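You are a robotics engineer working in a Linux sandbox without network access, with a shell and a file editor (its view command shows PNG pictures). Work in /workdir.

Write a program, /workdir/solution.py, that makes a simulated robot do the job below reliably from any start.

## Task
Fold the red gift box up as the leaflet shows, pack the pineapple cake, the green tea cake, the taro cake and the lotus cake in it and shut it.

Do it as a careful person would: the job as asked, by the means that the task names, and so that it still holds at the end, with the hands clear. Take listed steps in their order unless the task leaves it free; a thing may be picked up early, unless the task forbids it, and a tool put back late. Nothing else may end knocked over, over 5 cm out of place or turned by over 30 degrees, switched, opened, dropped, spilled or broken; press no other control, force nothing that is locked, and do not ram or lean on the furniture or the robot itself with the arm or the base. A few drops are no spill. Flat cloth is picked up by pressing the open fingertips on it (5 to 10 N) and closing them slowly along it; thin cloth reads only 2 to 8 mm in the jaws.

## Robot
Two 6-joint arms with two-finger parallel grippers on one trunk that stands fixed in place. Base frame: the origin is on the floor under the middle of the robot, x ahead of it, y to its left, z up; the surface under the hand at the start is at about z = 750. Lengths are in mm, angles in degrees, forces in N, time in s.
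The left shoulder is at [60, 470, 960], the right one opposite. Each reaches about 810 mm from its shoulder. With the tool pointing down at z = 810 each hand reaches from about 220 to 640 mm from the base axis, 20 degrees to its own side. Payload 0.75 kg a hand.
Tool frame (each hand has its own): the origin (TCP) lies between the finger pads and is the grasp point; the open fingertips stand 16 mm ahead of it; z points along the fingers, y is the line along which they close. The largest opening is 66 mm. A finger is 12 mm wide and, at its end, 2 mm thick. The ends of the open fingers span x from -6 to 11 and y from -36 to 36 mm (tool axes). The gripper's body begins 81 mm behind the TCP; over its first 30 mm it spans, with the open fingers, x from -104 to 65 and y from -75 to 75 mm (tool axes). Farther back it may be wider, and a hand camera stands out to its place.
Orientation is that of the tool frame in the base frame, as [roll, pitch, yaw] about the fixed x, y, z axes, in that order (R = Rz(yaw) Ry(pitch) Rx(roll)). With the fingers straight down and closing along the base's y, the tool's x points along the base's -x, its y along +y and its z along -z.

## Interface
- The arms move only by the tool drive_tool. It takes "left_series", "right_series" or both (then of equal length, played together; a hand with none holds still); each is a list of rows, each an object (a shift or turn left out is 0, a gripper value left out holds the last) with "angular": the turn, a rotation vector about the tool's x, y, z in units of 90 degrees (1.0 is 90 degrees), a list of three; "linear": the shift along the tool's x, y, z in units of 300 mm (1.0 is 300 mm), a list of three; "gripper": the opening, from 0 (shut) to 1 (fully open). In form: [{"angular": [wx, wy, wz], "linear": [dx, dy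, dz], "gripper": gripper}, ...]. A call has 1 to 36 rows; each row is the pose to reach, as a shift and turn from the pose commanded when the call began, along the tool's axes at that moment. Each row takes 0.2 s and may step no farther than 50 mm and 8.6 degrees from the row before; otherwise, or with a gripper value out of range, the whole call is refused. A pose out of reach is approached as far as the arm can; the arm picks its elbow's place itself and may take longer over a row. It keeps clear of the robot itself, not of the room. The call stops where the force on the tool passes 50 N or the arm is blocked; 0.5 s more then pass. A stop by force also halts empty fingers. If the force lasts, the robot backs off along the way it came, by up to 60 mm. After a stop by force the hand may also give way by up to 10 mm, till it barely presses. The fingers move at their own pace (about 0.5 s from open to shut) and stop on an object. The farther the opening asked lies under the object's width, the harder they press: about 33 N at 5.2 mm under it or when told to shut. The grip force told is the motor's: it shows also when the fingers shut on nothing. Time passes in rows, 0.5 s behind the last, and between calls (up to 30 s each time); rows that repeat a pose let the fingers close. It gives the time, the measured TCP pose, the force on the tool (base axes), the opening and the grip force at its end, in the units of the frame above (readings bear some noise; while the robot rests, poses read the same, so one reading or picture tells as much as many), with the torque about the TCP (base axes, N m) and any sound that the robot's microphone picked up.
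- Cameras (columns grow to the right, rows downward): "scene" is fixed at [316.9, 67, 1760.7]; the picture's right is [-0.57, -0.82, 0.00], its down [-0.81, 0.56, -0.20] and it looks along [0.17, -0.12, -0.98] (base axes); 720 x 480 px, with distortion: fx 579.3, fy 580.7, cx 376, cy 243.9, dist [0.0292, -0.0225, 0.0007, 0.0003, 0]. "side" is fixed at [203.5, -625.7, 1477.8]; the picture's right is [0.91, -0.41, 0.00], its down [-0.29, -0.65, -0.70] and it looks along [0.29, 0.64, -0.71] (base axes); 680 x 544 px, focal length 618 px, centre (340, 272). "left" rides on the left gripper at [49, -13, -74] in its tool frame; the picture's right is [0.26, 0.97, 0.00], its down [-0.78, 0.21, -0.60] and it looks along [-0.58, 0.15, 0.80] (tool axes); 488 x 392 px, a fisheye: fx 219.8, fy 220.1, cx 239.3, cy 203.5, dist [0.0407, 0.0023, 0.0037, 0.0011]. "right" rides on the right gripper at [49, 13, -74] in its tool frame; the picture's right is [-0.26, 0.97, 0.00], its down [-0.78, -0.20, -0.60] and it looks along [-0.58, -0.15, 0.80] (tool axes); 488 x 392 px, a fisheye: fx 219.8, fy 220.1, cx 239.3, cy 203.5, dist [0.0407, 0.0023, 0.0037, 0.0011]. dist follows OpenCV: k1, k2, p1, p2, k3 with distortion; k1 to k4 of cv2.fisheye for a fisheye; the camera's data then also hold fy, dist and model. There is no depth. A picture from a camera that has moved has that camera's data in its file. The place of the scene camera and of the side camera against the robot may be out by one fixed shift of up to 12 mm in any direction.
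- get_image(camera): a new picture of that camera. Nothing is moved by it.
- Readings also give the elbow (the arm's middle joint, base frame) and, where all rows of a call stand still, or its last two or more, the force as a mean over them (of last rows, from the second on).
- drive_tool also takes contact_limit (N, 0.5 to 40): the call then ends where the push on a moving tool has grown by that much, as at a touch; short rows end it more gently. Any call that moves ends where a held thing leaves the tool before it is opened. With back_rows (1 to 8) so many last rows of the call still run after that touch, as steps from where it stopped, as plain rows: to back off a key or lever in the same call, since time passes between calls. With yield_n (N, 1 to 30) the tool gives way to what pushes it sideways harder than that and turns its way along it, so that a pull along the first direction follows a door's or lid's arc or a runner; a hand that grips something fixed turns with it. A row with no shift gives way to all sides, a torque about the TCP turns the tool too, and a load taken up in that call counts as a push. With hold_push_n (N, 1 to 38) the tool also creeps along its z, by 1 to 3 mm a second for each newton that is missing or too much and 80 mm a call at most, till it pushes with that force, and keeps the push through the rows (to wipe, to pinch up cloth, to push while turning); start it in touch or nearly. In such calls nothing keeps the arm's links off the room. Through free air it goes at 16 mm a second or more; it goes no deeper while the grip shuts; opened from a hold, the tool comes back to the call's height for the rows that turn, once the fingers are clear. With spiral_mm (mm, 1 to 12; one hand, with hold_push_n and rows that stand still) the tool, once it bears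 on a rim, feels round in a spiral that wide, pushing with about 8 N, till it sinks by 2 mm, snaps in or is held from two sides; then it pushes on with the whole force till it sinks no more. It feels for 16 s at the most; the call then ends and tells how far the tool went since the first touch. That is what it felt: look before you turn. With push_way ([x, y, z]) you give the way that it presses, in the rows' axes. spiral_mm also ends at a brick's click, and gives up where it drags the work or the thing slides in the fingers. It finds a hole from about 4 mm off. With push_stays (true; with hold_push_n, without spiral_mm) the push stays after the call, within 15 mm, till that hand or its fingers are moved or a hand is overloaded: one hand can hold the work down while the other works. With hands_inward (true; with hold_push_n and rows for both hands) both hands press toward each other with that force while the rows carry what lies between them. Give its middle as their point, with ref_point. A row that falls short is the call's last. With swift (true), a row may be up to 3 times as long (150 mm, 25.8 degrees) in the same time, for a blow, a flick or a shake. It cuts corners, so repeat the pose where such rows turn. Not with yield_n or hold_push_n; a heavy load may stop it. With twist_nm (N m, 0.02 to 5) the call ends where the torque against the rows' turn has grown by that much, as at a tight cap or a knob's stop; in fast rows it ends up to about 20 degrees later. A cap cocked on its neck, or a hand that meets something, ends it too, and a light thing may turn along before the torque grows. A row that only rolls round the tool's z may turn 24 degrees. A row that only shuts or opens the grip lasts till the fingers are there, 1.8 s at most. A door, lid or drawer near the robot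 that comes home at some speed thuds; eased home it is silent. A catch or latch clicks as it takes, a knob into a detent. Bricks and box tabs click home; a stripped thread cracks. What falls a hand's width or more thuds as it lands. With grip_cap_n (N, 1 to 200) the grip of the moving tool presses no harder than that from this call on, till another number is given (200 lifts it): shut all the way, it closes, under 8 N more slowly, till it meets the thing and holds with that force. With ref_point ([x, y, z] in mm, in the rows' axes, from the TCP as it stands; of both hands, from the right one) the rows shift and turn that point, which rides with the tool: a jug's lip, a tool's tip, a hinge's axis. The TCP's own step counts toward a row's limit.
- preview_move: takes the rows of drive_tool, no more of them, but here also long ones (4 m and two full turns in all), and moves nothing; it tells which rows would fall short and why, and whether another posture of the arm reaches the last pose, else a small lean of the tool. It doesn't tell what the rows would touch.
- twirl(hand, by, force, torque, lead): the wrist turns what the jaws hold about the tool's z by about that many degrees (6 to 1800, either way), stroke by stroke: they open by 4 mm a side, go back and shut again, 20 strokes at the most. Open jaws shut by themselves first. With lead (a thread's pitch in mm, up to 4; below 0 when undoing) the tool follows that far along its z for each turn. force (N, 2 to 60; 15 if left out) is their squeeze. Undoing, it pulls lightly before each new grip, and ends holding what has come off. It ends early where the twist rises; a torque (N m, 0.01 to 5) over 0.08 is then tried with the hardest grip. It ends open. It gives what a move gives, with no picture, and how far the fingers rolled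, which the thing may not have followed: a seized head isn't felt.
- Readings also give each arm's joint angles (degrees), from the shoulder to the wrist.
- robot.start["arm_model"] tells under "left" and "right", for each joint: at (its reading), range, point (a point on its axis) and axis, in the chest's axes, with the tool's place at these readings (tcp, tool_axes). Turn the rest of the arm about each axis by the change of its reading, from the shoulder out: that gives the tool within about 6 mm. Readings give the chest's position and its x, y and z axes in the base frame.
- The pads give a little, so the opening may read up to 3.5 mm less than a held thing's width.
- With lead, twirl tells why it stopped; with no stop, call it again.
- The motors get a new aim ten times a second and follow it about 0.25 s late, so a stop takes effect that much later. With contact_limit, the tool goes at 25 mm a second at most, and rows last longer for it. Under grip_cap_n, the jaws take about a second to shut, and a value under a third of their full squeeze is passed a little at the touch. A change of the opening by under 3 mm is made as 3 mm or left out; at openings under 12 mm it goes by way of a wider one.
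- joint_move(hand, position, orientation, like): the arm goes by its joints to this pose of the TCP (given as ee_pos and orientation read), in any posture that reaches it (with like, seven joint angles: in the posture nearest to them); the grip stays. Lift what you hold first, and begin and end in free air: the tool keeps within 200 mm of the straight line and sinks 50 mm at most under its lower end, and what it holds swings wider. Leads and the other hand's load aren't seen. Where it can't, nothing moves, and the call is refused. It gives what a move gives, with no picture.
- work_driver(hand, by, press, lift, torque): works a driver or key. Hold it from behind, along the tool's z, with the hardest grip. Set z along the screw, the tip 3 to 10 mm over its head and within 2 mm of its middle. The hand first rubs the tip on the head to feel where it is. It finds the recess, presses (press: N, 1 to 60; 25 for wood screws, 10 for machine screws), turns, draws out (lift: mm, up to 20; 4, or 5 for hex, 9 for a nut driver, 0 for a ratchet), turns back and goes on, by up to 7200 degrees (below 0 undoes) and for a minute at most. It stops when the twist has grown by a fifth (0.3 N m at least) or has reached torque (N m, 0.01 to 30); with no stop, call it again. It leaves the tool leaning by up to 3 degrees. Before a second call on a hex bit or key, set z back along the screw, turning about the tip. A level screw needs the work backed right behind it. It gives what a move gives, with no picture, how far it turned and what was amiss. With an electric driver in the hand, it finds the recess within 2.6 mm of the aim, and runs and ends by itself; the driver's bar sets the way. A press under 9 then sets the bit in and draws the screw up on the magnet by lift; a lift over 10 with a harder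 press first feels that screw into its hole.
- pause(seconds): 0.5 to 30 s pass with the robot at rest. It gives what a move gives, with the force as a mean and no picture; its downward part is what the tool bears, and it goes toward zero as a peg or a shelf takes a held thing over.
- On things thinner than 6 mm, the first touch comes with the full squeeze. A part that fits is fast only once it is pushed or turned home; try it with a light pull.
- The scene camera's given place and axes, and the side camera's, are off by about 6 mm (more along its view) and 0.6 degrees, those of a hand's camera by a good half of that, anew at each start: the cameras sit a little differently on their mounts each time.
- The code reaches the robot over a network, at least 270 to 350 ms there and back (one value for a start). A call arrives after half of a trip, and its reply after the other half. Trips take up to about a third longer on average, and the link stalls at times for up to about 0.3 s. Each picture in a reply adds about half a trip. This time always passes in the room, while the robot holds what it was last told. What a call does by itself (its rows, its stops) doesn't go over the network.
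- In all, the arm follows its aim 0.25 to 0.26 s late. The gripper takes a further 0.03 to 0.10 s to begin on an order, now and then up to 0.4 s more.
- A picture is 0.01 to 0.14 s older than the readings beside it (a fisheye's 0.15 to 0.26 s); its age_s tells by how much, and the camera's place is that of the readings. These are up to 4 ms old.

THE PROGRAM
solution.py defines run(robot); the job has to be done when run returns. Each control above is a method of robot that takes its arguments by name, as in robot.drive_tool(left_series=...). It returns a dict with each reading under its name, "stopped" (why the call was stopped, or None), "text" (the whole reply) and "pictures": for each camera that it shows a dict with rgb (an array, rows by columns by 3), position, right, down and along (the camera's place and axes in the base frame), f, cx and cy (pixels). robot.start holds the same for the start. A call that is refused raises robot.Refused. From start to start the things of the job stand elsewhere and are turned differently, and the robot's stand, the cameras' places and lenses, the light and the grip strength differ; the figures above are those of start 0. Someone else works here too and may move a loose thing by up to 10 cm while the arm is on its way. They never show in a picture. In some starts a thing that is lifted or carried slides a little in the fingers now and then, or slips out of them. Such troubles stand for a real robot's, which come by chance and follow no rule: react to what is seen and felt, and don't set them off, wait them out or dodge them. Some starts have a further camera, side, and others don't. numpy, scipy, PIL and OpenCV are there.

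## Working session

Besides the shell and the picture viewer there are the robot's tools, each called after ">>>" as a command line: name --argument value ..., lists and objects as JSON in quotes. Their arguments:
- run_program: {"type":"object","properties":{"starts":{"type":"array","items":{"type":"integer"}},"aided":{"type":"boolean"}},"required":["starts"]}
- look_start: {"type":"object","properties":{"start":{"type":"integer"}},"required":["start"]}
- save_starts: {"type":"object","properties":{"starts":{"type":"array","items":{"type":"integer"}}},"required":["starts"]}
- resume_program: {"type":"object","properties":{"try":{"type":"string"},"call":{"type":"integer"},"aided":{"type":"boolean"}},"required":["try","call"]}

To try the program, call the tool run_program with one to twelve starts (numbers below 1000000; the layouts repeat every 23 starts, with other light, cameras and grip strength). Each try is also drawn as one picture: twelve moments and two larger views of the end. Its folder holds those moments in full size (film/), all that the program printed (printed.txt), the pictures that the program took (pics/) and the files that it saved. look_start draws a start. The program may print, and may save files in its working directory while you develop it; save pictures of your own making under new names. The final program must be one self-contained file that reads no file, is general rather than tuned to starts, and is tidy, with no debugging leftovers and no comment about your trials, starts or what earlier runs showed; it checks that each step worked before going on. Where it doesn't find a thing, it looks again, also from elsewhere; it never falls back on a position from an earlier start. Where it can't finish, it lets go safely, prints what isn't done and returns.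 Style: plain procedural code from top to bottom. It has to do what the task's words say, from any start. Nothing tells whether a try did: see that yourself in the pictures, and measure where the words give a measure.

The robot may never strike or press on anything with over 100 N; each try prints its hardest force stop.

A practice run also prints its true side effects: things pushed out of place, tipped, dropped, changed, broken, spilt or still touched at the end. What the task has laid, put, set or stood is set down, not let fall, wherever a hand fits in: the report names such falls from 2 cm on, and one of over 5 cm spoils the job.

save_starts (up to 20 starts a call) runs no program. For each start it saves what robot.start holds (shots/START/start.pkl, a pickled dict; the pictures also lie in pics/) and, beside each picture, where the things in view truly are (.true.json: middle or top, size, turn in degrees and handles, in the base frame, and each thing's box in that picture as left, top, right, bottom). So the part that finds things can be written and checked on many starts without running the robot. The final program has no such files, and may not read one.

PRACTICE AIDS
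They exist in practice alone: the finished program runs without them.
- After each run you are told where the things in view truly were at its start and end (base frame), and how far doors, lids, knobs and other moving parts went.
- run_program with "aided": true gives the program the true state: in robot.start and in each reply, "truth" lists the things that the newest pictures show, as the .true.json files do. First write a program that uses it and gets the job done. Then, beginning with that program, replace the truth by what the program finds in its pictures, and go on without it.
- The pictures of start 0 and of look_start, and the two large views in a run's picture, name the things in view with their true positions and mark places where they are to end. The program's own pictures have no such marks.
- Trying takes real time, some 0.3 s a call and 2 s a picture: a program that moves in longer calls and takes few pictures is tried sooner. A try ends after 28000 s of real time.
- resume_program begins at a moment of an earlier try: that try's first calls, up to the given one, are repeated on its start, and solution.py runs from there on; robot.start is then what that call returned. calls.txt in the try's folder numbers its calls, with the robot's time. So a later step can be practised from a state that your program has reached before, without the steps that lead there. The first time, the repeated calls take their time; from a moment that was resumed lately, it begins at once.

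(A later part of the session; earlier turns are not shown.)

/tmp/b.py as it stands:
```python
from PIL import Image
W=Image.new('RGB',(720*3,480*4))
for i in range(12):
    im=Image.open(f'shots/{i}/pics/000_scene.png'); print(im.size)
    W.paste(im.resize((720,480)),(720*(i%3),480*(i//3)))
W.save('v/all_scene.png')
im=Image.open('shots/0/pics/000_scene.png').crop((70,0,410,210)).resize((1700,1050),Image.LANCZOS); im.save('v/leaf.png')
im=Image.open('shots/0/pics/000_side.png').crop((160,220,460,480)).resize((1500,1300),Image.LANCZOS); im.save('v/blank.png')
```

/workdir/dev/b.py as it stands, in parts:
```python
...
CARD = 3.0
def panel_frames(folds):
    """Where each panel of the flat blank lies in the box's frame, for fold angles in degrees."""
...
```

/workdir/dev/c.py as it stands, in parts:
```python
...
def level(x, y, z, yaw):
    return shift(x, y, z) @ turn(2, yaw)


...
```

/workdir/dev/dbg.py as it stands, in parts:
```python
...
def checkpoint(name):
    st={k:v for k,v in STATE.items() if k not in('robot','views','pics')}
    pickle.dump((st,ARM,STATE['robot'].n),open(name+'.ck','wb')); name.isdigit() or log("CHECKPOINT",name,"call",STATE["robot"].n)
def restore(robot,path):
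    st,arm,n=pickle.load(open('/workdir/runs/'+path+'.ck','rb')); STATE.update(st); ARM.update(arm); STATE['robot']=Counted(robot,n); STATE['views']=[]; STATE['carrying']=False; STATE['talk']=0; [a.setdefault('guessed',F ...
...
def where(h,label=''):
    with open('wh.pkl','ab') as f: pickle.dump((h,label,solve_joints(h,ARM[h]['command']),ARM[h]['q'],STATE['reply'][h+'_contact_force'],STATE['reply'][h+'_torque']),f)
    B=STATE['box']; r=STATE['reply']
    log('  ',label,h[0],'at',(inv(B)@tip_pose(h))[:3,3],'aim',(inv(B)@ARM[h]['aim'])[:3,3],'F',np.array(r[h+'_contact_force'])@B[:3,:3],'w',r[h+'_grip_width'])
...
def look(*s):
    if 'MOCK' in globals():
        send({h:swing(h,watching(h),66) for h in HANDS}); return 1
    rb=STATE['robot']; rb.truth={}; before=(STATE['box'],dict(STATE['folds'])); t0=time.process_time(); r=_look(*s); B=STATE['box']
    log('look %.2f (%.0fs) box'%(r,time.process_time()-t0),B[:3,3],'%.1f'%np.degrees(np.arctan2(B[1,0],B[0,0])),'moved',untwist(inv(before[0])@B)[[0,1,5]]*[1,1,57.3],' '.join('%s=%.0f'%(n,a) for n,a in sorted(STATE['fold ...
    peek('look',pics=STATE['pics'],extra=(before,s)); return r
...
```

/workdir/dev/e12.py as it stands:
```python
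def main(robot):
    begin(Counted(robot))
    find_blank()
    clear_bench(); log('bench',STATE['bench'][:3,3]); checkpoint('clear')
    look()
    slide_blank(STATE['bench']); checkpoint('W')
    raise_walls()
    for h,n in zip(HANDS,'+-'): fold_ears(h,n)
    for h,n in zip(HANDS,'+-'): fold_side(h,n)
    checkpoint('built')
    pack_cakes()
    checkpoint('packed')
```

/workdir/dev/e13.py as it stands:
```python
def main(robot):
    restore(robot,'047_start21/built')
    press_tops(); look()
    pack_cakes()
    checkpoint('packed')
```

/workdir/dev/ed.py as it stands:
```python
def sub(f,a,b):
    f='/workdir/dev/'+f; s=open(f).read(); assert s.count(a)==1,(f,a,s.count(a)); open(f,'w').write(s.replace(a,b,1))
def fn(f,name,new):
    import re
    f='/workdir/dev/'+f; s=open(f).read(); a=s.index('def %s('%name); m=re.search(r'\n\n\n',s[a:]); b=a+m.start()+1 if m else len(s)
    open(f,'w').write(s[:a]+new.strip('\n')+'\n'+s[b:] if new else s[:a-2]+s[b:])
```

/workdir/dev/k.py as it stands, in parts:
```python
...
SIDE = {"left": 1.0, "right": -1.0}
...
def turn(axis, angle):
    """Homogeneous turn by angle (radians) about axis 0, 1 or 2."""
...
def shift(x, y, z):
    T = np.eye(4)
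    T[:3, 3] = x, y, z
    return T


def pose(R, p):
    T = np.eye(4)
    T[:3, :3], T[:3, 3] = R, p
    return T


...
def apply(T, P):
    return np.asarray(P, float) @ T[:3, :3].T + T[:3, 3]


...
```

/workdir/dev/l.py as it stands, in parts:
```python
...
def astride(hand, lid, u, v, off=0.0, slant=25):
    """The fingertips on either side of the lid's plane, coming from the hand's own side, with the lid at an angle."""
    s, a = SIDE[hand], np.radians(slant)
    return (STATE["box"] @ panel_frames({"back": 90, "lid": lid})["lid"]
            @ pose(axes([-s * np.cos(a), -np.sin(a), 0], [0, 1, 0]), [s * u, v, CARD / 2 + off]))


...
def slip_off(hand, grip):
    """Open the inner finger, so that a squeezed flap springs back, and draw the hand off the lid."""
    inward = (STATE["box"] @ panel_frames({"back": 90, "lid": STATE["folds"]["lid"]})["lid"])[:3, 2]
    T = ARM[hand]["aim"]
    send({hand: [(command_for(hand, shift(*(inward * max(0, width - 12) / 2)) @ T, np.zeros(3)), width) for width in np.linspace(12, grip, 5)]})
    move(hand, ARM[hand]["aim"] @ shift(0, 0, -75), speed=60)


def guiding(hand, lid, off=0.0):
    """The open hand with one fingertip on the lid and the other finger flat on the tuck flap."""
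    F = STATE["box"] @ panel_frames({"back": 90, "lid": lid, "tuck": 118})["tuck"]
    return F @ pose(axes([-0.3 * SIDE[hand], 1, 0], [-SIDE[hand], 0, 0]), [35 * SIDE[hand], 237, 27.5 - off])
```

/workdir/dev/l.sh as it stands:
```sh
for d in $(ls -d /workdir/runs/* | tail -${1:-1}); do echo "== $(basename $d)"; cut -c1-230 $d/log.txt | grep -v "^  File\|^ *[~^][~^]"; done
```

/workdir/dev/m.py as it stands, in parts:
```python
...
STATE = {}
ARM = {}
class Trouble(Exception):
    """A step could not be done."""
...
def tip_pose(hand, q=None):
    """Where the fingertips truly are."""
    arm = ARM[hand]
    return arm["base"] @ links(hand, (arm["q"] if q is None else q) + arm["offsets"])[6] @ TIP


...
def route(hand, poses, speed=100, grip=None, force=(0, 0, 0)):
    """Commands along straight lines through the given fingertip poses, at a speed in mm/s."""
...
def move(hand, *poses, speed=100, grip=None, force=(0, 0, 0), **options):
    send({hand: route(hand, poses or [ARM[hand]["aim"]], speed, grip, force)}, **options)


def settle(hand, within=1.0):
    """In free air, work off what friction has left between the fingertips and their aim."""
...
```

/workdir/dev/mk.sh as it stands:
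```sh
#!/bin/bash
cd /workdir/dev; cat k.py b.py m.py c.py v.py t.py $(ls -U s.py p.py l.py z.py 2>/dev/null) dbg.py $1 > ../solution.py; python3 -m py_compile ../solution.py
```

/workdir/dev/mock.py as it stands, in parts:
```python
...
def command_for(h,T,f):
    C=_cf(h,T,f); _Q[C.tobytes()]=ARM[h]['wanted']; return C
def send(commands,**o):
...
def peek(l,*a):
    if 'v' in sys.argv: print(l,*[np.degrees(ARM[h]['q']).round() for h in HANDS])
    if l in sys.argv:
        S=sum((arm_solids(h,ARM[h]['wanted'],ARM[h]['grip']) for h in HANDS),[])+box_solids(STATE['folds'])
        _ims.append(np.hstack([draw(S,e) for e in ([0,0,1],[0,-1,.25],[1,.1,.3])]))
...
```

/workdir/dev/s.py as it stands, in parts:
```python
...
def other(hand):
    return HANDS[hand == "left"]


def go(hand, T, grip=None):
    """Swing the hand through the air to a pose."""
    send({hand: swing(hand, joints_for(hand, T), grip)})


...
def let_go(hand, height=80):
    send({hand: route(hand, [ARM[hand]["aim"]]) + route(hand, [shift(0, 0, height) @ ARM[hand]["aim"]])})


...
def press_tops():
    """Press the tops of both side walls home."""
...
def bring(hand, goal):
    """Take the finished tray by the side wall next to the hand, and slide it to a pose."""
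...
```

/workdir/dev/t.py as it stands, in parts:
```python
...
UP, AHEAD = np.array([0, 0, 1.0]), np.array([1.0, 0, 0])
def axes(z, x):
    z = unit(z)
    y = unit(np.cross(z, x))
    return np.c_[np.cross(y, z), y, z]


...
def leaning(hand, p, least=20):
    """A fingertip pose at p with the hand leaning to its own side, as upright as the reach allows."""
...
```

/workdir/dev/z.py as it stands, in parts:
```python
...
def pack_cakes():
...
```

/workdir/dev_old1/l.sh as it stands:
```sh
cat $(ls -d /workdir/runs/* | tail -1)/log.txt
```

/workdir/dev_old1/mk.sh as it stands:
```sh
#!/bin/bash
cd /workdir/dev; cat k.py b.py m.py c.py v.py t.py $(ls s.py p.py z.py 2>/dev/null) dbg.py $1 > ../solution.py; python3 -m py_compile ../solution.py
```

```bash
cd /workdir; dev/l.sh | head -60
```

```text
== 054_start21
    l at [ 24.2  40.8 157.1] aim [ 25.  42. 154.] F [-2.3 -4.7  6.7] w 39.8
#0 tuck: back=91 front=90 inner-=86 outer-=90 top+=84 top-=93 tuck=100 | box 434 3 748 88 t0
#1 tuck2: tuck=51 | box 433 5 748 89 t0
    l at [ 46.9  51.  118.3] aim [ 45.   52.5 119.5] F [7.7 5.3 4.9] w 6.2
    r at [-55.9  54.   95.5] aim [-55.   54.   99.5] F [-0.8 -1.1 14.1] w 1.9
#2 wing: bear+=90 wing+=172 | box 431 6 748 91 t0
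    l at [ 44.9  50.5 118.4] aim [ 45.   52.5 119.5] F [ 1.  -0.2 10.9] w 6.2
    r at [-47.1  53.  115.7] aim [-45.   52.5 119.5] F [-6.   4.   5.2] w 6.5
#3 wing2: inner+=96 lid=-2 wing-=172 | box 431 3 748 89 t0
    r at [-47.   -0.9  82.3] aim [-45.   -1.9  87.7] F [-4.2  6.1 10.8] w 6.2
#4 swung: fear-=90 lid=60 wing+=103 | box 432 5 748 90 t0
CHECKPOINT swung call 629
    l at [ 33.  -26.8  87.8] aim [ 35.1 -31.3  88.5] F [-3.7 -7.6  0.6] w 66.0
#5 B: tuck=72 | box 432 4 748 90 t0
    l at [ 33.2 -20.   81.6] aim [ 35.1 -22.2  79.6] F [-5.9 -9.   0.8] w 66.0
#6 B: lid=61 tuck=91 | box 431 5 748 90 t0
    l at [ 34.5 -12.8  78.2] aim [ 35.1 -13.1  75.1] F [ -5.6 -10.9   1.1] w 66.0
#7 B: outer+=90 tuck=101 | box 429 5 748 91 t0
    l at [ 32.8 -17.3  74.4] aim [ 35.1 -16.4  57.6] F [13.8  8.8 19.7] w 66.0
    r at [-47.3  -4.3  78.6] aim [-45.   -6.8  77.5] F [-10.6  12.2  17.1] w 6.2
#8 in: lid=63 | box 432 4 748 91 t0
CHECKPOINT in call 643
    l at [ 20.4 -14.3  75.6] aim [ 35.1 -16.4  57.6] F [ 0.8 -0.2 15.2] w 66.0
#9 off: wing-=103 | box 431 -9 748 93 t0
    l at [ 20.1 -14.4  75.1] aim [ 35.1 -22.4  62. ] F [ 0.1  3.7 16.3] w 66.0
#10 down:  | box 431 -9 748 93 t0
    r at [-20.1 -46.4  99.6] aim [-30. -40.  57.] F [-14.   13.3  42.6] w 0.0
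#11 press: front=84 tuck=95 | box 440 -1 748 93 t0
   ! 655 stops so far: 1, the hardest at 57 N
   ! 655 stopped in row 2 (right hand): the force on the tool passed its limit at 57 N (the readings are from after the stop); the commanded pose is now the measured one
Traceback (most recent call last):
<run_path>.Trouble: stopped in row 2 (right hand): the force on the tool passed its limit at 57 N (the readings are from after the stop); the commanded pose is now the measured one

CHECKPOINT end call 655
```

```bash
cd /workdir/dev; cat > e15.py <<'E'
def main(robot):
    restore(robot,'054_start21/swung')
    h='left'
    R=guiding(h,72)[:3,:3]; out=R[:,1]*np.sign(R[0,1])
    def at(x,z): return pose(R,apply(STATE['box'],[35,54-x,54.5+z])-33*out)
    go(h,at(135,90),66); move(h,at(135,42)); settle(h)
    for x,z in ((112,22),(100,15),(96,15)):
        move(h,at(x,z),speed=30,force=-5*AHEAD); where(h); peek('B',('right',))
    send({'right':route('right',[astride('right',68,45,172,1.5)],15,force=-6*UP),h:route(h,[at(97,6)],15,force=-5*AHEAD)}); STATE['folds']['lid']=68
    where(h); where('right'); peek('in',('right','left'))
    checkpoint('in')
    move(h,at(108,10)); peek('B off',('right',))
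    let_go(h,50); T=leaning(h,apply(STATE['box'],[30,54-45,54.5+19]),25)
    go(h,shift(0,0,50)@T,0); move(h,T,speed=30,force=-5*UP); where(h)
    slip_off('right',14); where(h); peek('off',('right',))
    move(h,shift(3,0,-19)@T,speed=30,force=-8*UP); where(h); peek('down',('right',))
    h='right'
    move(h,shift(0,0,90)@ARM[h]['aim'])
    T=leaning(h,apply(STATE['box'],[-30,-40,57]),30)
    go(h,shift(0,0,80)@T,0); move(h,T,speed=30); 
    for f in (12,24):
        move(h,force=-f*UP); where(h); peek('press',('left',))
    let_go('left'); let_go('right')
    STATE['folds'].update(lid=90,tuck=90)
    look('lid','tuck')
E
./mk.sh e15.py; python3 mock.py
```

```text
  WARN ['main:1530'] {'table right': (13, 'bar', '7/7')}
  WARN ['main:1536', 'slip_off:1266'] {'table right': (12, 'bar', '5/5')}
  WARN ['main:1536', 'slip_off:1267'] {'table right': (14, 'bar', '1/9')}
mock ok
```

>>> resume_program --try "054_start21" --call 629 --aided true

```text
start 21: the program ran to its end; ended at 1220 s after 40 calls; force stops 0; side effects: lotus cake was let fall 3 cm into its place; picture: runs/055_start21/film.png
truly, at the start (base frame, mm): red gift box middle [356.0, 37.0, 748.0], turned -89.0 degrees; pineapple cake middle [311.0, 292.0, 757.0], turned -75.0 degrees; red gift box inside top [360.0, 37.0, 749.0], turned -89.0 degrees; green tea cake middle [508.0, 267.0, 757.0], turned 103.0 degrees; taro cake middle [426.0, -216.0, 757.0], turned -149.0 degrees; lotus cake middle [440.0, -312.0, 757.0], turned -125.0 degrees; red gift box right inner wall middle [360.0, -137.0, 748.0], turned to 0.0 degrees (shut 90.0, open 0.0); red gift box right wall top middle [359.0, -108.0, 748.0], turned to 0.0 degrees (shut 90.0, open 0.0); red gift box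 right outer wall middle [359.0, -78.0, 748.0], turned to -0.0 degrees (shut 90.0, open 0.0); red gift box right front ear middle [280.0, -73.0, 748.0], turned to -0.0 degrees (shut 90.0, open 0.0); red gift box right back ear middle [438.0, -70.0, 748.0], turned to 0.0 degrees (shut 90.0, open 0.0); red gift box front wall middle [276.0, 35.0, 748.0], turned to 0.0 degrees (shut 90.0, open 0.0); red gift box left front ear middle [275.0, 144.0, 748.0], turned to -0.0 degrees (shut 90.0, open 0.0); red gift box left outer wall middle [354.0, 152.0, 748.0], turned to -0.0 degrees (shut 90.0, open 0.0); red gift box left wall top middle [353.0, 182.0, 748.0], turned to 0.0 degrees (shut 90.0, open 0.0); red gift box left inner wall middle [353.0, 211.0, 748.0], turned to 0.0 degrees (shut 90.0, open 0.0)
truly, at the end (base frame, mm): red gift box middle [434.0, -3.0, 748.0], turned 90.0 degrees; lotus cake middle [438.0, -311.0, 757.0], turned -119.0 degrees; red gift box left wall top middle [434.0, -89.0, 801.0], turned to 93.0 degrees (shut 90.0, open 0.0); red gift box right wall top middle [435.0, 82.0, 801.0], turned to 83.4 degrees (shut 90.0, open 0.0); red gift box left outer wall middle [434.0, -92.0, 775.0], turned to 89.5 degrees (shut 90.0, open 0.0); red gift box left lid wing middle [434.0, -65.0, 788.0], turned to 145.8 degrees (shut 90.0, open 0.0); red gift box left inner wall middle [434.0, -85.0, 774.0], turned to 86.3 degrees (shut 90.0, open 0.0); red gift box right outer wall middle [435.0, 85.0, 775.0], turned to 89.5 degrees (shut 90.0, open 0.0); red gift box right inner wall middle [435.0, 78.0, 776.0], turned to 95.7 degrees (shut 90.0, open 0.0); red gift box right lid wing middle [435.0, 69.0, 780.0], turned to 103.3 degrees (shut 90.0,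 open 0.0); red gift box lid middle [434.0, -3.0, 799.0], turned to 91.3 degrees (shut 90.0, open 0.0); red gift box back wall middle [381.0, -3.0, 774.0], turned to 91.2 degrees (shut 90.0, open 0.0); red gift box front wall middle [489.0, -4.0, 774.0], turned to 89.2 degrees (shut 90.0, open 0.0); leaflet middle [779.0, -6.0, 879.0], turned -109.0 degrees
truly, parts that move: red gift box right inner wall turns from 90 (shut) to 0 (open) degrees: 0 at the start, 0 to 95.7 on the way, 95.7 at the end; red gift box right wall top turns from 90 (shut) to 0 (open) degrees: 0 at the start, 0 to 83.5 on the way, 83.4 at the end; red gift box right outer wall turns from 90 (shut) to 0 (open) degrees: -0 at the start, -0 to 89.5 on the way, 89.5 at the end; red gift box right front ear turns from 90 (shut) to 0 (open) degrees: -0 at the start, -0 to 89.5 on the way, 89.5 at the end; red gift box right back ear turns from 90 (shut) to 0 (open) degrees: 0 at the start, 0 to 89.5 on the way, 89.5 at the end; red gift box front wall turns from 90 (shut) to 0 (open) degrees: 0 at the start, 0 to 89.5 on the way, 89.2 at the end; red gift box left front ear turns from 90 (shut) to 0 (open) degrees: -0 at the start, -0 to 89.5 on the way, 89.5 at the end; red gift box left outer wall turns from 90 (shut) to 0 (open) degrees: -0 at the start, -0 to 89.8 on the way, 89.5 at the end
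```

```bash
cd /workdir; dev/l.sh | head -60
```

```text
== 055_start21
    l at [ 35.  -21.   79.5] aim [ 35.  -25.5  82.2] F [ -6.1 -12.3   0.1] w 66.0
#0 B: fear-=90 inner+=96 inner-=86 lid=61 outer-=90 top+=84 top-=93 tuck=96 wing+=103 wing-=172 | box 431 5 748 90 t0
    l at [ 35.  -11.4  76.1] aim [ 35.  -13.5  75.2] F [ -6.4 -10.9   0.8] w 66.0
#1 B: tuck=113 | box 431 5 748 90 t0
    l at [35.2 -8.  75.1] aim [35.  -9.5 75.2] F [ -4.4 -12.3   1.1] w 66.0
#2 B: tuck=117 | box 431 5 748 90 t0
    l at [35.6 -5.3 62.8] aim [ 35.  -10.5  66.2] F [6.1 1.9 5.4] w 66.0
    r at [-45.7  -1.5  74.6] aim [-45.   -6.8  77.5] F [-9.1 12.2 16.4] w 6.0
#3 in: fear+=90 lid=67 | box 427 6 748 92 t0
CHECKPOINT in call 643
#4 B off:  | box 434 4 748 91 t0
    l at [29.7 15.5 71.6] aim [30.   9.  73.5] F [ 6.3  2.6 17. ] w 0.0
    l at [26.  17.3 66. ] aim [30.   9.  73.5] F [-1.6 -1.6  4.6] w 0.0
#5 off: back=90 lid=77 outer+=90 tuck=99 wing-=112 | box 432 0 748 90 t0
    l at [23.  12.5 64.3] aim [30.   6.  54.5] F [ 8.3  8.9 22.4] w 0.0
#6 down: wing-=114 | box 435 -3 748 90 t0
    r at [-30.4 -36.1  52.8] aim [-30. -40.  57.] F [-0.6  1.  19.7] w 0.0
#7 press: front=89 lid=91 tuck=88 wing-=146 | box 436 -2 748 90 t0
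    r at [-30.4 -36.1  52.6] aim [-30. -40.  57.] F [ 0.6 -0.6 27.1] w 0.0
#8 press:  | box 436 -2 748 90 t0
look 0.55 (0s) box [435.7  -7.2 746.5] 88.7 moved [-8.5 -2.8 -1.4] back=91 bear+=78 bear-=82 fear+=78 fear-=85 front=91 inner+=90 inner-=90 lid=85 outer+=90 outer-=91 top+=90 top-=90 tuck=82 wing+=92 wing-=91
#9 look:  | box 434 -3 748 90 t0
CHECKPOINT end call 669
```

```bash
cd /workdir/dev
cp l.py l_v1.py
python3 - <<'E'
from ed import *
sub('e12.py',"    pack_cakes()","    press_tops(); look()\n    pack_cakes()")
E
./mk.sh e12.py
```

```text
(no output)
```

>>> run_program --starts '[2,6,9,13]' --aided true

```text
start 2: the program ran to its end; ended at 278 s after 148 calls; force stops 0; side effects: none; picture: runs/056_start2/film.png
truly, at the start (base frame, mm): red gift box middle [396.0, 18.0, 743.0], turned -35.0 degrees; pineapple cake middle [324.0, 535.0, 752.0], turned -56.0 degrees; red gift box inside top [398.0, 21.0, 744.0], turned -35.0 degrees; green tea cake middle [367.0, 406.0, 752.0], turned -96.0 degrees; taro cake middle [414.0, -206.0, 752.0], turned 29.0 degrees; lotus cake middle [595.0, -188.0, 752.0], turned 42.0 degrees; red gift box left lid wing middle [411.0, 205.0, 743.0], turned to 0.0 degrees (shut 90.0, open 0.0); red gift box left back ear middle [353.0, 145.0, 743.0], turned to 0.0 degrees (shut 90.0, open 0.0); red gift box front wall middle [349.0, -47.0, 743.0], turned to 0.0 degrees (shut 90.0, open 0.0); red gift box right front ear middle [438.0, -109.0, 743.0], turned to -0.0 degrees (shut 90.0, open 0.0); red gift box left wall top middle [278.0, 102.0, 743.0], turned to 0.0 degrees (shut 90.0, open 0.0); red gift box left inner wall middle [254.0, 119.0, 743.0], turned to 0.0 degrees (shut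 90.0, open 0.0); red gift box left outer wall middle [302.0, 85.0, 743.0], turned to -0.0 degrees (shut 90.0, open 0.0); red gift box left front ear middle [262.0, 16.0, 743.0], turned to -0.0 degrees (shut 90.0, open 0.0); red gift box lid middle [488.0, 148.0, 743.0], turned to -0.0 degrees (shut 90.0, open 0.0); red gift box back wall middle [443.0, 84.0, 743.0], turned to -0.0 degrees (shut 90.0, open 0.0)
truly, at the end (base frame, mm): red gift box middle [357.0, -27.0, 743.0], turned -10.0 degrees; pineapple cake middle [324.0, 535.0, 752.0], turned -56.0 degrees; red gift box inside top [358.0, -23.0, 744.0], turned -10.0 degrees; green tea cake middle [367.0, 406.0, 752.0], turned -96.0 degrees; taro cake middle [331.0, -300.0, 752.0], turned 30.0 degrees; lotus cake middle [595.0, -188.0, 752.0], turned 42.0 degrees; red gift box left lid wing middle [291.0, 148.0, 743.0], turned to 0.0 degrees (shut 90.0, open 0.0); red gift box lid middle [385.0, 130.0, 743.0], turned to 0.0 degrees (shut 90.0, open 0.0); red gift box tuck flap middle [399.0, 204.0, 743.0], turned to 0.0 degrees (shut 90.0, open 0.0); red gift box front wall middle [343.0, -106.0, 743.0], turned to -0.0 degrees (shut 90.0, open 0.0); red gift box left back ear middle [265.0, 70.0, 743.0], turned to 0.0 degrees (shut 90.0, open 0.0); red gift box back wall middle [372.0, 52.0, 743.0], turned to -0.0 degrees (shut 90.0, open 0.0); red gift box left front ear middle [237.0, -86.0, 743.0], turned to 0.0 degrees (shut 90.0, open 0.0); red gift box right front ear middle [450.0, -124.0, 743.0], turned to 0.0 degrees (shut 90.0, open 0.0); red gift box right lid wing middle [480.0, 114.0, 743.0], turned to 0.0 degrees (shut 90.0, open 0.0); red gift box left outer wall middle [244.0, -7.0, 743.0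], turned to 0.0 degrees (shut 90.0, open 0.0)
truly, parts that move: red gift box left lid wing turns from 90 (shut) to 0 (open) degrees: 0 at the start, 0 to 0 on the way, 0 at the end; red gift box left back ear turns from 90 (shut) to 0 (open) degrees: 0 at the start, 0 to 0 on the way, 0 at the end; red gift box front wall turns from 90 (shut) to 0 (open) degrees: 0 at the start, 0 to 0 on the way, -0 at the end; red gift box right front ear turns from 90 (shut) to 0 (open) degrees: -0 at the start, -0 to -0 on the way, 0 at the end; red gift box left wall top turns from 90 (shut) to 0 (open) degrees: 0 at the start, 0 to 0 on the way, -0 at the end; red gift box left inner wall turns from 90 (shut) to 0 (open) degrees: 0 at the start, 0 to 0 on the way, -0 at the end; red gift box left outer wall turns from 90 (shut) to 0 (open) degrees: -0 at the start, -0 to -0 on the way, 0 at the end; red gift box left front ear turns from 90 (shut) to 0 (open) degrees: -0 at the start, -0 to -0 on the way, 0 at the end
EXC

start 6: the program ran to its end; ended at 894 s after 461 calls; force stops 0; side effects: none; picture: runs/056_start6/film.png
truly, at the start (base frame, mm): red gift box middle [400.0, -163.0, 755.0], turned -56.0 degrees; pineapple cake middle [513.0, 206.0, 764.0], turned 11.0 degrees; red gift box inside top [403.0, -161.0, 756.0], turned -56.0 degrees; green tea cake middle [588.0, 127.0, 764.0], turned -1.0 degrees; taro cake middle [369.0, -386.0, 764.0], turned -53.0 degrees; lotus cake middle [606.0, -351.0, 764.0], turned 29.0 degrees; red gift box left inner wall middle [302.0, -19.0, 755.0], turned to 0.0 degrees (shut 90.0, open 0.0); red gift box left wall top middle [318.0, -43.0, 755.0], turned to 0.0 degrees (shut 90.0, open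 0.0); red gift box left back ear middle [404.0, -29.0, 755.0], turned to 0.0 degrees (shut 90.0, open 0.0); red gift box left outer wall middle [335.0, -68.0, 755.0], turned to -0.0 degrees (shut 90.0, open 0.0); red gift box left lid wing middle [479.0, 6.0, 755.0], turned to 0.0 degrees (shut 90.0, open 0.0); red gift box left front ear middle [273.0, -118.0, 755.0], turned to -0.0 degrees (shut 90.0, open 0.0); red gift box back wall middle [466.0, -118.0, 755.0], turned to -0.0 degrees (shut 90.0, open 0.0); red gift box front wall middle [333.0, -208.0, 755.0], turned to 0.0 degrees (shut 90.0, open 0.0); red gift box lid middle [532.0, -74.0, 755.0], turned to -0.0 degrees (shut 90.0, open 0.0); red gift box right front ear middle [395.0, -297.0, 755.0], turned to -0.0 degrees (shut 90.0, open 0.0)
truly, at the end (base frame, mm): red gift box middle [354.0, 52.0, 755.0], turned 90.0 degrees; pineapple cake middle [329.0, 85.0, 767.0], turned 90.0 degrees; red gift box inside top [350.0, 52.0, 756.0], turned 90.0 degrees; green tea cake middle [377.0, 83.0, 767.0], turned 90.0 degrees; taro cake middle [371.0, 18.0, 767.0], turned -90.0 degrees; lotus cake middle [328.0, 18.0, 767.0], turned 90.0 degrees; red gift box right lid wing middle [262.0, 148.0, 846.0], turned to 1.1 degrees (shut 90.0, open 0.0); red gift box left lid wing middle [262.0, -45.0, 846.0], turned to 1.1 degrees (shut 90.0, open 0.0); red gift box right wall top middle [353.0, 137.0, 808.0], turned to 91.9 degrees (shut 90.0, open 0.0); red gift box left wall top middle [354.0, -33.0, 808.0], turned to 93.5 degrees (shut 90.0, open 0.0); red gift box right outer wall middle [353.0, 140.0, 782.0], turned to 89.5 degrees (shut 90.0, open 0.0); red gift box right inner wall middle [353.0, 133.0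, 782.0], turned to 87.4 degrees (shut 90.0, open 0.0); red gift box left outer wall middle [354.0, -37.0, 782.0], turned to 89.5 degrees (shut 90.0, open 0.0); red gift box left inner wall middle [354.0, -30.0, 782.0], turned to 85.7 degrees (shut 90.0, open 0.0); red gift box lid middle [263.0, 52.0, 845.0], turned to -46.0 degrees (shut 90.0, open 0.0); red gift box tuck flap middle [209.0, 52.0, 897.0], turned to -0.7 degrees (shut 90.0, open 0.0)
truly, parts that move: red gift box left inner wall turns from 90 (shut) to 0 (open) degrees: 0 at the start, 0 to 132.8 on the way, 85.7 at the end; red gift box left wall top turns from 90 (shut) to 0 (open) degrees: 0 at the start, -0.3 to 94.9 on the way, 93.5 at the end; red gift box left back ear turns from 90 (shut) to 0 (open) degrees: 0 at the start, -36.4 to 172 on the way, 89.5 at the end; red gift box left outer wall turns from 90 (shut) to 0 (open) degrees: -0 at the start, -0.1 to 90.6 on the way, 89.5 at the end; red gift box left lid wing turns from 90 (shut) to 0 (open) degrees: 0 at the start, 0 to 5.6 on the way, 1.1 at the end; red gift box left front ear turns from 90 (shut) to 0 (open) degrees: -0 at the start, -78.2 to 153.9 on the way, 89.5 at the end; red gift box back wall turns from 90 (shut) to 0 (open) degrees: -0 at the start, -0 to 160.8 on the way, 90.4 at the end; red gift box front wall turns from 90 (shut) to 0 (open) degrees: 0 at the start, 0 to 161.1 on the way, 89.5 at the end

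start 9: the program ran to its end; ended at 741 s after 381 calls; force stops 0; side effects: none; picture: runs/056_start9/film.png
truly, at the start (base frame, mm): red gift box middle [341.0, 117.0, 742.0], turned -70.0 degrees; pineapple cake middle [498.0, 358.0, 751.0], turned 29.0 degrees; red gift box inside top [345.0, 119.0, 743.0], turned -70.0 degrees; green tea cake middle [398.0, 380.0, 751.0], turned 122.0 degrees; taro cake middle [307.0, -188.0, 751.0], turned 107.0 degrees; lotus cake middle [450.0, -161.0, 751.0], turned 150.0 degrees; red gift box left back ear middle [378.0, 246.0, 742.0], turned to 0.0 degrees (shut 90.0, open 0.0); red gift box left lid wing middle [458.0, 263.0, 742.0], turned to 0.0 degrees (shut 90.0, open 0.0); red gift box left inner wall middle [281.0, 281.0, 742.0], turned to 0.0 degrees (shut 90.0, open 0.0); red gift box left wall top middle [291.0, 253.0, 742.0], turned to 0.0 degrees (shut 90.0, open 0.0); red gift box left outer wall middle [301.0, 225.0, 742.0], turned to -0.0 degrees (shut 90.0, open 0.0); red gift box right front ear middle [304.0, -12.0, 742.0], turned to -0.0 degrees (shut 90.0, open 0.0); red gift box right outer wall middle [381.0, 9.0, 742.0], turned to -0.0 degrees (shut 90.0, open 0.0); red gift box right wall top middle [391.0, -19.0, 742.0], turned to 0.0 degrees (shut 90.0, open 0.0); red gift box lid middle [491.0, 172.0, 742.0], turned to -0.0 degrees (shut 90.0, open 0.0); red gift box right inner wall middle [401.0, -46.0, 742.0], turned to 0.0 degrees (shut 90.0, open 0.0)
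truly, at the end (base frame, mm): red gift box middle [416.0, 56.0, 742.0], turned 90.0 degrees; pineapple cake middle [464.0, 409.0, 751.0], turned 29.0 degrees; red gift box inside top [412.0, 56.0, 743.0], turned 90.0 degrees; green tea cake middle [343.0, 444.0, 751.0], turned 122.0 degrees; taro cake middle [347.0, -303.0, 751.0], turned 106.0 degrees; lotus cake middle [466.0, -300.0, 751.0], turned 151.0 degrees; red gift box right inner wall middle [415.0, 189.0, 784.0], turned to 63.0 degrees (shut 90.0, open 0.0); red gift box right lid wing middle [302.0, 151.0, 820.0], turned to 1.0 degrees (shut 90.0, open 0.0); red gift box left lid wing middle [303.0, -41.0, 820.0], turned to 1.0 degrees (shut 90.0, open 0.0); red gift box right wall top middle [415.0, 198.0, 758.0], turned to 36.0 degrees (shut 90.0, open 0.0); red gift box right back ear middle [377.0, 147.0, 772.0], turned to 75.1 degrees (shut 90.0, open 0.0); red gift box left back ear middle [379.0, -30.0, 772.0], turned to 88.7 degrees (shut 90.0, open 0.0); red gift box right front ear middle [449.0, 146.0, 769.0], turned to 78.2 degrees (shut 90.0, open 0.0); red gift box right outer wall middle [415.0, 170.0, 748.0], turned to 14.7 degrees (shut 90.0, open 0.0); red gift box left inner wall middle [417.0, -118.0, 742.0], turned to -0.0 degrees (shut 90.0, open 0.0); red gift box left front ear middle [450.0, -33.0, 769.0], turned to 79.0 degrees (shut 90.0, open 0.0)
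truly, parts that move: red gift box left back ear turns from 90 (shut) to 0 (open) degrees: 0 at the start, -37.6 to 171.8 on the way, 88.7 at the end; red gift box left lid wing turns from 90 (shut) to 0 (open) degrees: 0 at the start, 0 to 7.1 on the way, 1 at the end; red gift box left inner wall turns from 90 (shut) to 0 (open) degrees: 0 at the start, 0 to 0 on the way, -0 at the end; red gift box left wall top turns from 90 (shut) to 0 (open) degrees: 0 at the start, 0 to 0 on the way, 0 at the end; red gift box left outer wall turns from 90 (shut) to 0 (open) degrees: -0 at the start, -0 to 0.4 on the way, 0.1 at the end; red gift box right front ear turns from 90 (shut) to 0 (open) degrees: -0 at the start, -74.9 to 153.8 on the way, 78.2 at the end; red gift box right outer wall turns from 90 (shut) to 0 (open) degrees: -0 at the start, -0 to 90.6 on the way, 14.7 at the end; red gift box right wall top turns from 90 (shut) to 0 (open) degrees: 0 at the start, 0 to 75.6 on the way, 36 at the end
work_side: a place is out of the right hand's reach [47.5 68.1 18.4  4.2 97.7 48. ]
EXC

start 13: the program ran to its end; ended at 308 s after 165 calls; force stops 0; side effects: none; picture: runs/056_start13/film.png
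truly, at the start (base frame, mm): red gift box middle [399.0, -41.0, 743.0], turned 28.0 degrees; pineapple cake middle [561.0, 215.0, 753.0], turned -177.0 degrees; red gift box inside top [397.0, -38.0, 745.0], turned 28.0 degrees; green tea cake middle [367.0, 319.0, 753.0], turned -52.0 degrees; taro cake middle [366.0, -259.0, 753.0], turned -147.0 degrees; lotus cake middle [503.0, -405.0, 753.0], turned -41.0 degrees; red gift box left front ear middle [340.0, -161.0, 743.0], turned to -0.0 degrees (shut 90.0, open 0.0); red gift box front wall middle [436.0, -112.0, 743.0], turned to 0.0 degrees (shut 90.0, open 0.0); red gift box left outer wall middle [297.0, -94.0, 743.0], turned to -0.0 degrees (shut 90.0, open 0.0); red gift box lid middle [326.0, 100.0, 743.0], turned to -0.0 degrees (shut 90.0, open 0.0); red gift box tuck flap middle [291.0, 167.0, 743.0], turned to -0.0 degrees (shut 90.0, open 0.0); red gift box left wall top middle [271.0, -108.0, 743.0], turned to 0.0 degrees (shut 90.0, open 0.0); red gift box left inner wall middle [245.0, -122.0, 743.0], turned to 0.0 degrees (shut 90.0, open 0.0); red gift box right lid wing middle [410.0, 146.0, 743.0], turned to 0.0 degrees (shut 90.0, open 0.0); red gift box back wall middle [362.0, 30.0, 743.0], turned to -0.0 degrees (shut 90.0, open 0.0); red gift box left lid wing middle [240.0, 57.0, 743.0], turned to 0.0 degrees (shut 90.0, open 0.0)
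truly, at the end (base frame, mm): red gift box middle [388.0, -38.0, 743.0], turned 24.0 degrees; pineapple cake middle [342.0, 441.0, 753.0], turned -177.0 degrees; red gift box inside top [387.0, -35.0, 745.0], turned 24.0 degrees; green tea cake middle [367.0, 319.0, 753.0], turned -52.0 degrees; taro cake middle [346.0, -300.0, 753.0], turned -147.0 degrees; lotus cake middle [503.0, -405.0, 753.0], turned -41.0 degrees; red gift box left front ear middle [321.0, -154.0, 743.0], turned to 0.0 degrees (shut 90.0, open 0.0); red gift box tuck flap middle [294.0, 177.0, 743.0], turned to 0.0 degrees (shut 90.0, open 0.0); red gift box lid middle [324.0, 108.0, 743.0], turned to -0.0 degrees (shut 90.0, open 0.0); red gift box right lid wing middle [412.0, 147.0, 743.0], turned to 0.0 degrees (shut 90.0, open 0.0); red gift box back wall middle [356.0, 36.0, 743.0], turned to 0.0 degrees (shut 90.0, open 0.0); red gift box left outer wall middle [283.0, -84.0, 743.0], turned to 0.0 degrees (shut 90.0, open 0.0); red gift box front wall middle [420.0, -112.0, 743.0], turned to 0.0 degrees (shut 90.0, open 0.0); red gift box left lid wing middle [236.0, 70.0, 743.0], turned to 0.0 degrees (shut 90.0, open 0.0); red gift box left wall top middle [256.0, -96.0, 743.0], turned to 0.0 degrees (shut 90.0, open 0.0); red gift box left inner wall middle [229.0, -108.0, 743.0], turned to 0.0 degrees (shut 90.0, open 0.0)
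truly, parts that move: red gift box left front ear turns from 90 (shut) to 0 (open) degrees: -0 at the start, -0 to -0 on the way, 0 at the end; red gift box front wall turns from 90 (shut) to 0 (open) degrees: 0 at the start, 0 to 0 on the way, 0 at the end; red gift box left outer wall turns from 90 (shut) to 0 (open) degrees: -0 at the start, -0 to -0 on the way, 0 at the end; red gift box lid turns from 90 (shut) to 0 (open) degrees: -0 at the start, -0 to -0 on the way, -0 at the end; red gift box tuck flap turns from 90 (shut) to 0 (open) degrees: -0 at the start, -0 to -0 on the way, 0 at the end; red gift box left wall top turns from 90 (shut) to 0 (open) degrees: 0 at the start, 0 to 0 on the way, 0 at the end; red gift box left inner wall turns from 90 (shut) to 0 (open) degrees: 0 at the start, 0 to 0 on the way, 0 at the end; red gift box right lid wing turns from 90 (shut) to 0 (open) degrees: 0 at the start, 0 to 0 on the way, 0 at the end
EXC
```

```bash
cd /workdir; dev/l.sh 4 | grep -v "^look\|near\|CHECKP" | cut -c1-170 | head -190
```

```text
== 056_start13
> survey {'left': np.int64(8), 'right': np.int64(8), 'scene': np.int64(1), 'side': np.int64(1)} call 44
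found (2s, 8 pics) p[560. 212.] err [-0.9 -3.4] 0  g[362. 309.] err [ -5.1 -10.2] 1  t[ 361. -255.] err [-5.1  3.5] 1  l[ 497. -407.] err [-5.6 -1.8] 0 
>> 54 park taro
>> 70 park pineapple
bench [350.  -30.  742.6]
#0 look:  | box 399 -41 743 28 t0
#1 look:  | box 397 -41 743 27 t0
#2 look:  | box 396 -40 743 26 t0
#3 look:  | box 394 -40 743 26 t0
#4 look:  | box 392 -39 743 25 t0
#5 look:  | box 391 -39 743 24 t0
#6 look:  | box 389 -39 743 24 t0
#7 look:  | box 388 -38 743 24 t0
Traceback (most recent call last):
<run_path>.Trouble: the blank doesn't slide into place

== 056_start2
> survey {'left': np.int64(8), 'right': np.int64(8), 'scene': np.int64(1), 'side': np.int64(1)} call 44
found (4s, 8 pics) p[327. 534.] err [ 2.6 -1.3] 0  g[376. 406.] err [ 9.  -0.4] 1  t[ 418. -205.] err [4.  0.8] 2  l[ 680. -610.] err [  85.5 -422.2] 33 (54.0, 22.0, 33.0
>> 54 park taro
bench [350.  -30.  741.4]
#0 look:  | box 396 18 743 -35 t0
#1 look:  | box 388 -6 743 -29 t0
#2 look:  | box 382 -11 743 -24 t0
#3 look:  | box 370 -26 743 -19 t0
#4 look:  | box 364 -28 743 -15 t0
#5 look:  | box 362 -27 743 -14 t0
#6 look:  | box 360 -27 743 -12 t0
#7 look:  | box 357 -27 743 -10 t0
Traceback (most recent call last):
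<run_path>.Trouble: the blank doesn't slide into place

== 056_start6
> survey {'left': np.int64(8), 'right': np.int64(8), 'scene': np.int64(1), 'side': np.int64(1)} call 44
found (3s, 8 pics) p[516. 199.] err [ 3.3 -7. ] 0  g[589. 120.] err [ 0.9 -7.5] 0  t[ 375. -383.] err [5.6 2.7] 0  l[ 610. -353.] err [ 4.2 -2.4] 1 
>> 54 park taro
>> 70 park pineapple
>> 84 park green tea
bench [350. -30. 753.]
#0 look:  | box 400 -163 755 -56 t0
#1 look:  | box 347 -25 755 -2 t0
>> 115 work_front right
#2 look: front=24 | box 351 -24 755 -1 t0
>> 130 work_front right
#3 look: fear+=-38 fear-=-38 front=84 | box 353 -22 755 -1 t0
>> 143 work_back left
#4 look: lid=28 | box 354 -25 755 -1 t0
>> 160 work_back left
#5 look: back=80 bear+=-36 bear-=-36 lid=-45 | box 353 -26 755 -1 t0
>> 177 turn_box right
#6 look: bear+=-27 bear-=-33 | box 395 2 755 90 t0
>> 192 work_ears left
#7 look: bear+=88 fear+=79 | box 397 -1 755 90 t0
>> 208 work_ears right
#8 look: bear-=89 | box 401 3 755 91 t0
>> 224 work_side left +
#9 look: fear-=78 inner+=25 top+=3 | box 403 2 755 91 t0
>> 242 work_side left +
   ! 259 stopped in row 34 (left hand): the held thing left the tool; the commanded pose is now the measured one
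   ! 260 stopped in row 9 (left hand): the held thing left the tool; the commanded pose is now the measured one
   ! 269 heard: click, click
#10 look: fear+=89 inner+=86 outer+=90 top+=93 | box 408 45 755 91 t0
>> 282 work_side right -
#11 look: inner-=14 top-=7 | box 407 50 755 91 t0
>> 300 work_side right -
   ! 307 stopped in row 6 (right hand): the held thing left the tool; the commanded pose is now the measured one
   ! 315 heard: click, click
#12 look: fear-=90 inner-=86 outer-=90 top-=93 | box 416 -37 755 91 t0
#13 look:  | box 415 -37 755 91 t0
>> 342 pack taro
#14 look:  | box 416 -42 755 91 t0
>> 370 pack lotus
#15 look:  | box 416 -44 755 91 t0
>> 397 pack green tea
#16 look:  | box 354 48 755 90 t0
#17 look:  | box 354 49 755 90 t0
>> 432 pack pineapple
#18 look:  | box 354 52 755 90 t0
== 056_start9
> survey {'left': np.int64(8), 'right': np.int64(8), 'scene': np.int64(1), 'side': np.int64(1)} call 44
found (3s, 8 pics) p[492. 357.] err [-6.  -0.7] 0  g[394. 378.] err [-3.8 -2.1] -1  t[ 301. -188.] err [-5.6 -0.2] 0  l[ 444. -162.] err [-5.5 -1.3] -2 
>> 54 park taro
>> 71 park green tea
>> 88 park lotus
>> 101 park pineapple
bench [350.  -30.  738.7]
#0 look:  | box 341 117 742 -70 t0
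#1 look:  | box 351 -23 742 -3 t0
>> 134 work_front right
#2 look: front=4 | box 354 -22 742 -3 t0
>> 152 work_front right
#3 look: front=28 | box 356 -19 742 -3 t0
>> 170 work_front right
#4 look: fear+=-36 fear-=-36 front=83 | box 361 -16 742 -2 t0
>> 183 work_back left
#5 look: lid=27 | box 361 -19 742 -2 t0
>> 201 work_back left
#6 look: back=79 bear+=-34 bear-=-34 lid=-43 | box 362 -22 742 -2 t0
>> 218 turn_box right
#7 look: bear+=-27 | box 405 2 742 90 t0
>> 232 work_ears left
#8 look: bear+=89 bear-=-32 fear+=78 | box 408 0 742 89 t0
>> 248 work_ears right
#9 look: bear-=89 | box 413 4 742 91 t0
>> 264 work_side left +
#10 look: fear-=79 inner+=24 top+=2 | box 416 2 742 91 t0
>> 279 work_side left +
   ! 296 stopped in row 36 (left hand): the held thing left the tool; the commanded pose is now the measured one
   ! 297 stopped in row 1 (left hand): the held thing left the tool; the commanded pose is now the measured one
   ! 298 stopped in row 7 (left hand): the held thing left the tool; the commanded pose is now the measured one
#11 look: bear+=86 fear+=81 inner+=72 outer+=52 top+=40 | box 411 41 742 89 t0
>> 323 work_side left +
#12 look: bear+=75 fear+=78 inner+=63 outer+=15 top+=36 | box 416 56 742 90 t0
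>> 364 work_side left +
TROUBLE a place is out of the right hand's reach [47.5 68.1 18.4  4.2 97.7 48. ] ['work_side:1392', 'square_wall:1002', 'go:773', 'joints_for:286']
#13 trouble:  | box 416 56 742 90 t0
#14 look:  | box 416 56 742 90 t0
Traceback (most recent call last):
<run_path>.Trouble: a side wall doesn't click in
```

```bash
cd /workdir/dev
cat > l.py <<'E'


# ---------------------------------------------------------------- the lid

def lid_frame(panel, **folds):
    return STATE["box"] @ panel_frames({**STATE["folds"], **folds})[panel]


def astride(hand, frame, u, v, slant, off=0.0):
    """The fingertips on either side of a panel's plane, coming from the hand's own side."""
    s, a = SIDE[hand], np.radians(slant)
    return frame @ pose(axes([-s * np.cos(a), -np.sin(a), 0], [0, 1, 0]), [s * u, v, CARD / 2 + off])


def fold_flap(hand, name):
    """Lead a flap of the upright lid round its crease with one finger, while the other passes behind the lid."""
    def at(angle, radius=32):
        a = np.radians(angle)
        x, off = radius * np.cos(a) + 3.5 * np.sin(a), radius * np.sin(a) - 2 * np.cos(a)
        grip = 42 if angle < 100 else off + np.interp(angle, [120, 150], [8, 2])
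        place = (25, 211.4 + x, 70) if name == "tuck" else (77 + x, 170, 25)
        return astride(hand, lid_frame("lid"), *place, off - grip / 2), grip

    start, end = min(STATE["folds"].get(name, 0), 70) - 28, 105 if name == "tuck" else 152
    go(hand, shift(0, 0, 40) @ at(start, 70)[0], 42)
    move(hand, at(start, 70)[0], at(start)[0])
    settle(hand, 2)
    angles = np.r_[np.linspace(start, end, 22), end, end, np.linspace(end, 88, 8)]
    send({hand: [(command_for(hand, at(a)[0], 3 * lid_frame(name, **{name: a})[:3, 2]), at(a)[1]) for a in angles]})
    move(hand, ARM[hand]["aim"] @ shift(0, 0, -70))
    STATE["folds"][name] = 50 if name == "tuck" else 90


def work_flaps(hand, names):
    """One hand stands the lid upright and holds it, by its tuck flap or across its flat wing; the other folds."""
    holder, rest = other(hand), STATE["folds"]["lid"]
    panel, *place = ("lid", 55, 152, 25) if "tuck" in names else ("tuck", 42, 224, 45)
    arc = [astride(holder, lid_frame(panel, lid=a), *place) for a in np.linspace(rest, 0, 6)]
    away = shift(0, 95 * SIDE[holder], 10) @ arc[0]
    go(holder, away, 34)
    move(holder, arc[0])
    move(holder, grip=0)
    move(holder, *arc, speed=70, force=-10 * UP)
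    STATE["folds"]["lid"] = 0
    for name in names:
        fold_flap(hand, name)
    move(holder, *arc[::-1], speed=70, force=-3 * UP)
    STATE["folds"]["lid"] = rest
    move(holder, grip=34)
    move(holder, away)


def work_lid():
    """With the tray held down, lead the tuck flap over and into the box with one fingertip; the other shuts the lid."""
    def at(p, lean):
        R = axes([-np.tan(np.radians(lean)), -0.3, -1], [0, -1, 0])
        R = axes(R[:, 2], np.cross(R[:, 2], [1, 0, -np.tan(np.radians(lean))]))
        return pose(R, p - 33 * R[:, 1] * np.sign(R[0, 1]) + 1.5 * UP)

    wall = leaning("right", apply(STATE["box"], [-85, 0, 57]), 30)
    go("right", shift(0, -10, 25) @ wall, 0)
    settle("right")
    move("right", wall, speed=30)
    move("right", force=-14 * UP)
    lid, tuck = STATE["folds"]["lid"], STATE["folds"]["tuck"]
    first = at(apply(lid_frame("tuck"), [20, 245, -14]), 0)
    go("left", shift(0, 0, 50) @ first, 66)
    move("left", first)
    settle("left")
    keys = np.array([(lid, tuck, 0, 0), (min(lid + 35, 54), max(tuck, 68), 0, 1), (57, 85, 4, 3), (60, 108, 10, 5), (60, 108, 10, 5), (68, 106, 10, 5)])
    rows = []
    for A, B in zip(keys, keys[1:]):
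        for lid, tuck, lean, push in np.linspace(A, B, 4 + int(np.abs(B - A).max() / 4))[1:]:
            F = lid_frame("tuck", lid=lid, tuck=tuck)
            rows.append((command_for("left", at(apply(F, [20, 245, 0]), lean), push * F[:3, 2]), 66))
    send({"left": rows})
    for v, z, lean in ((-52, 62, 2), (-56, 56, -3)):
        if tip_pose("left")[2, 3] > ARM["left"]["aim"][2, 3] + 6:
            raise Trouble("the lid doesn't go down")
        move("left", at(apply(STATE["box"], [20, v, z]), lean), speed=20, force=-8 * UP)
    let_go("left", 30)
    edge = leaning("left", apply(STATE["box"], [20, -40, 56]))
    go("left", shift(0, 0, 40) @ edge, 0)
    move("left", edge, speed=30, force=-12 * UP)
    let_go("left")
    let_go("right")
E
cat > e14.py <<'E'
def main(robot):
    restore(robot,'056_start6/packed')
    bring('left',level(430,0,STATE['box'][2,3],np.pi/2)); look()
    checkpoint('mid')
    work_flaps('left',['tuck','wing+']); look('lid tuck','wing+')
    checkpoint('one')
    work_flaps('right',['wing-']); look('lid tuck','wing-')
    checkpoint('two')
    STATE.update(talk=6,cams=('left',))
    try: work_lid()
    finally: STATE['talk']=0
    STATE['folds'].update(lid=90,tuck=90)
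    look('lid tuck')
E
./mk.sh e14.py; python3 mock.py
```

```text
  WARN ['main:1560', 'work_lid:1283', 'go:773'] {'fing left': (4, 'fing-1', 'tuck', '5/9')}
mock ok
```

```bash
cd /workdir/dev; python3 - <<'E'
from ed import *
sub('l.py',"""        R = axes([-np.tan(np.radians(lean)), -0.3, -1], [0, -1, 0])
        R = axes(R[:, 2], np.cross(R[:, 2], [1, 0, -np.tan(np.radians(lean))]))
""","""        R = turn(1, np.radians(lean))[:3, :3] @ axes([0, -0.3, -1], [0, -1, 0])
""")
sub('l.py','shift(0, 0, 50) @ first','shift(0, 0, 70) @ first')
E
./mk.sh e14.py; python3 mock.py
```

```text
mock ok
```

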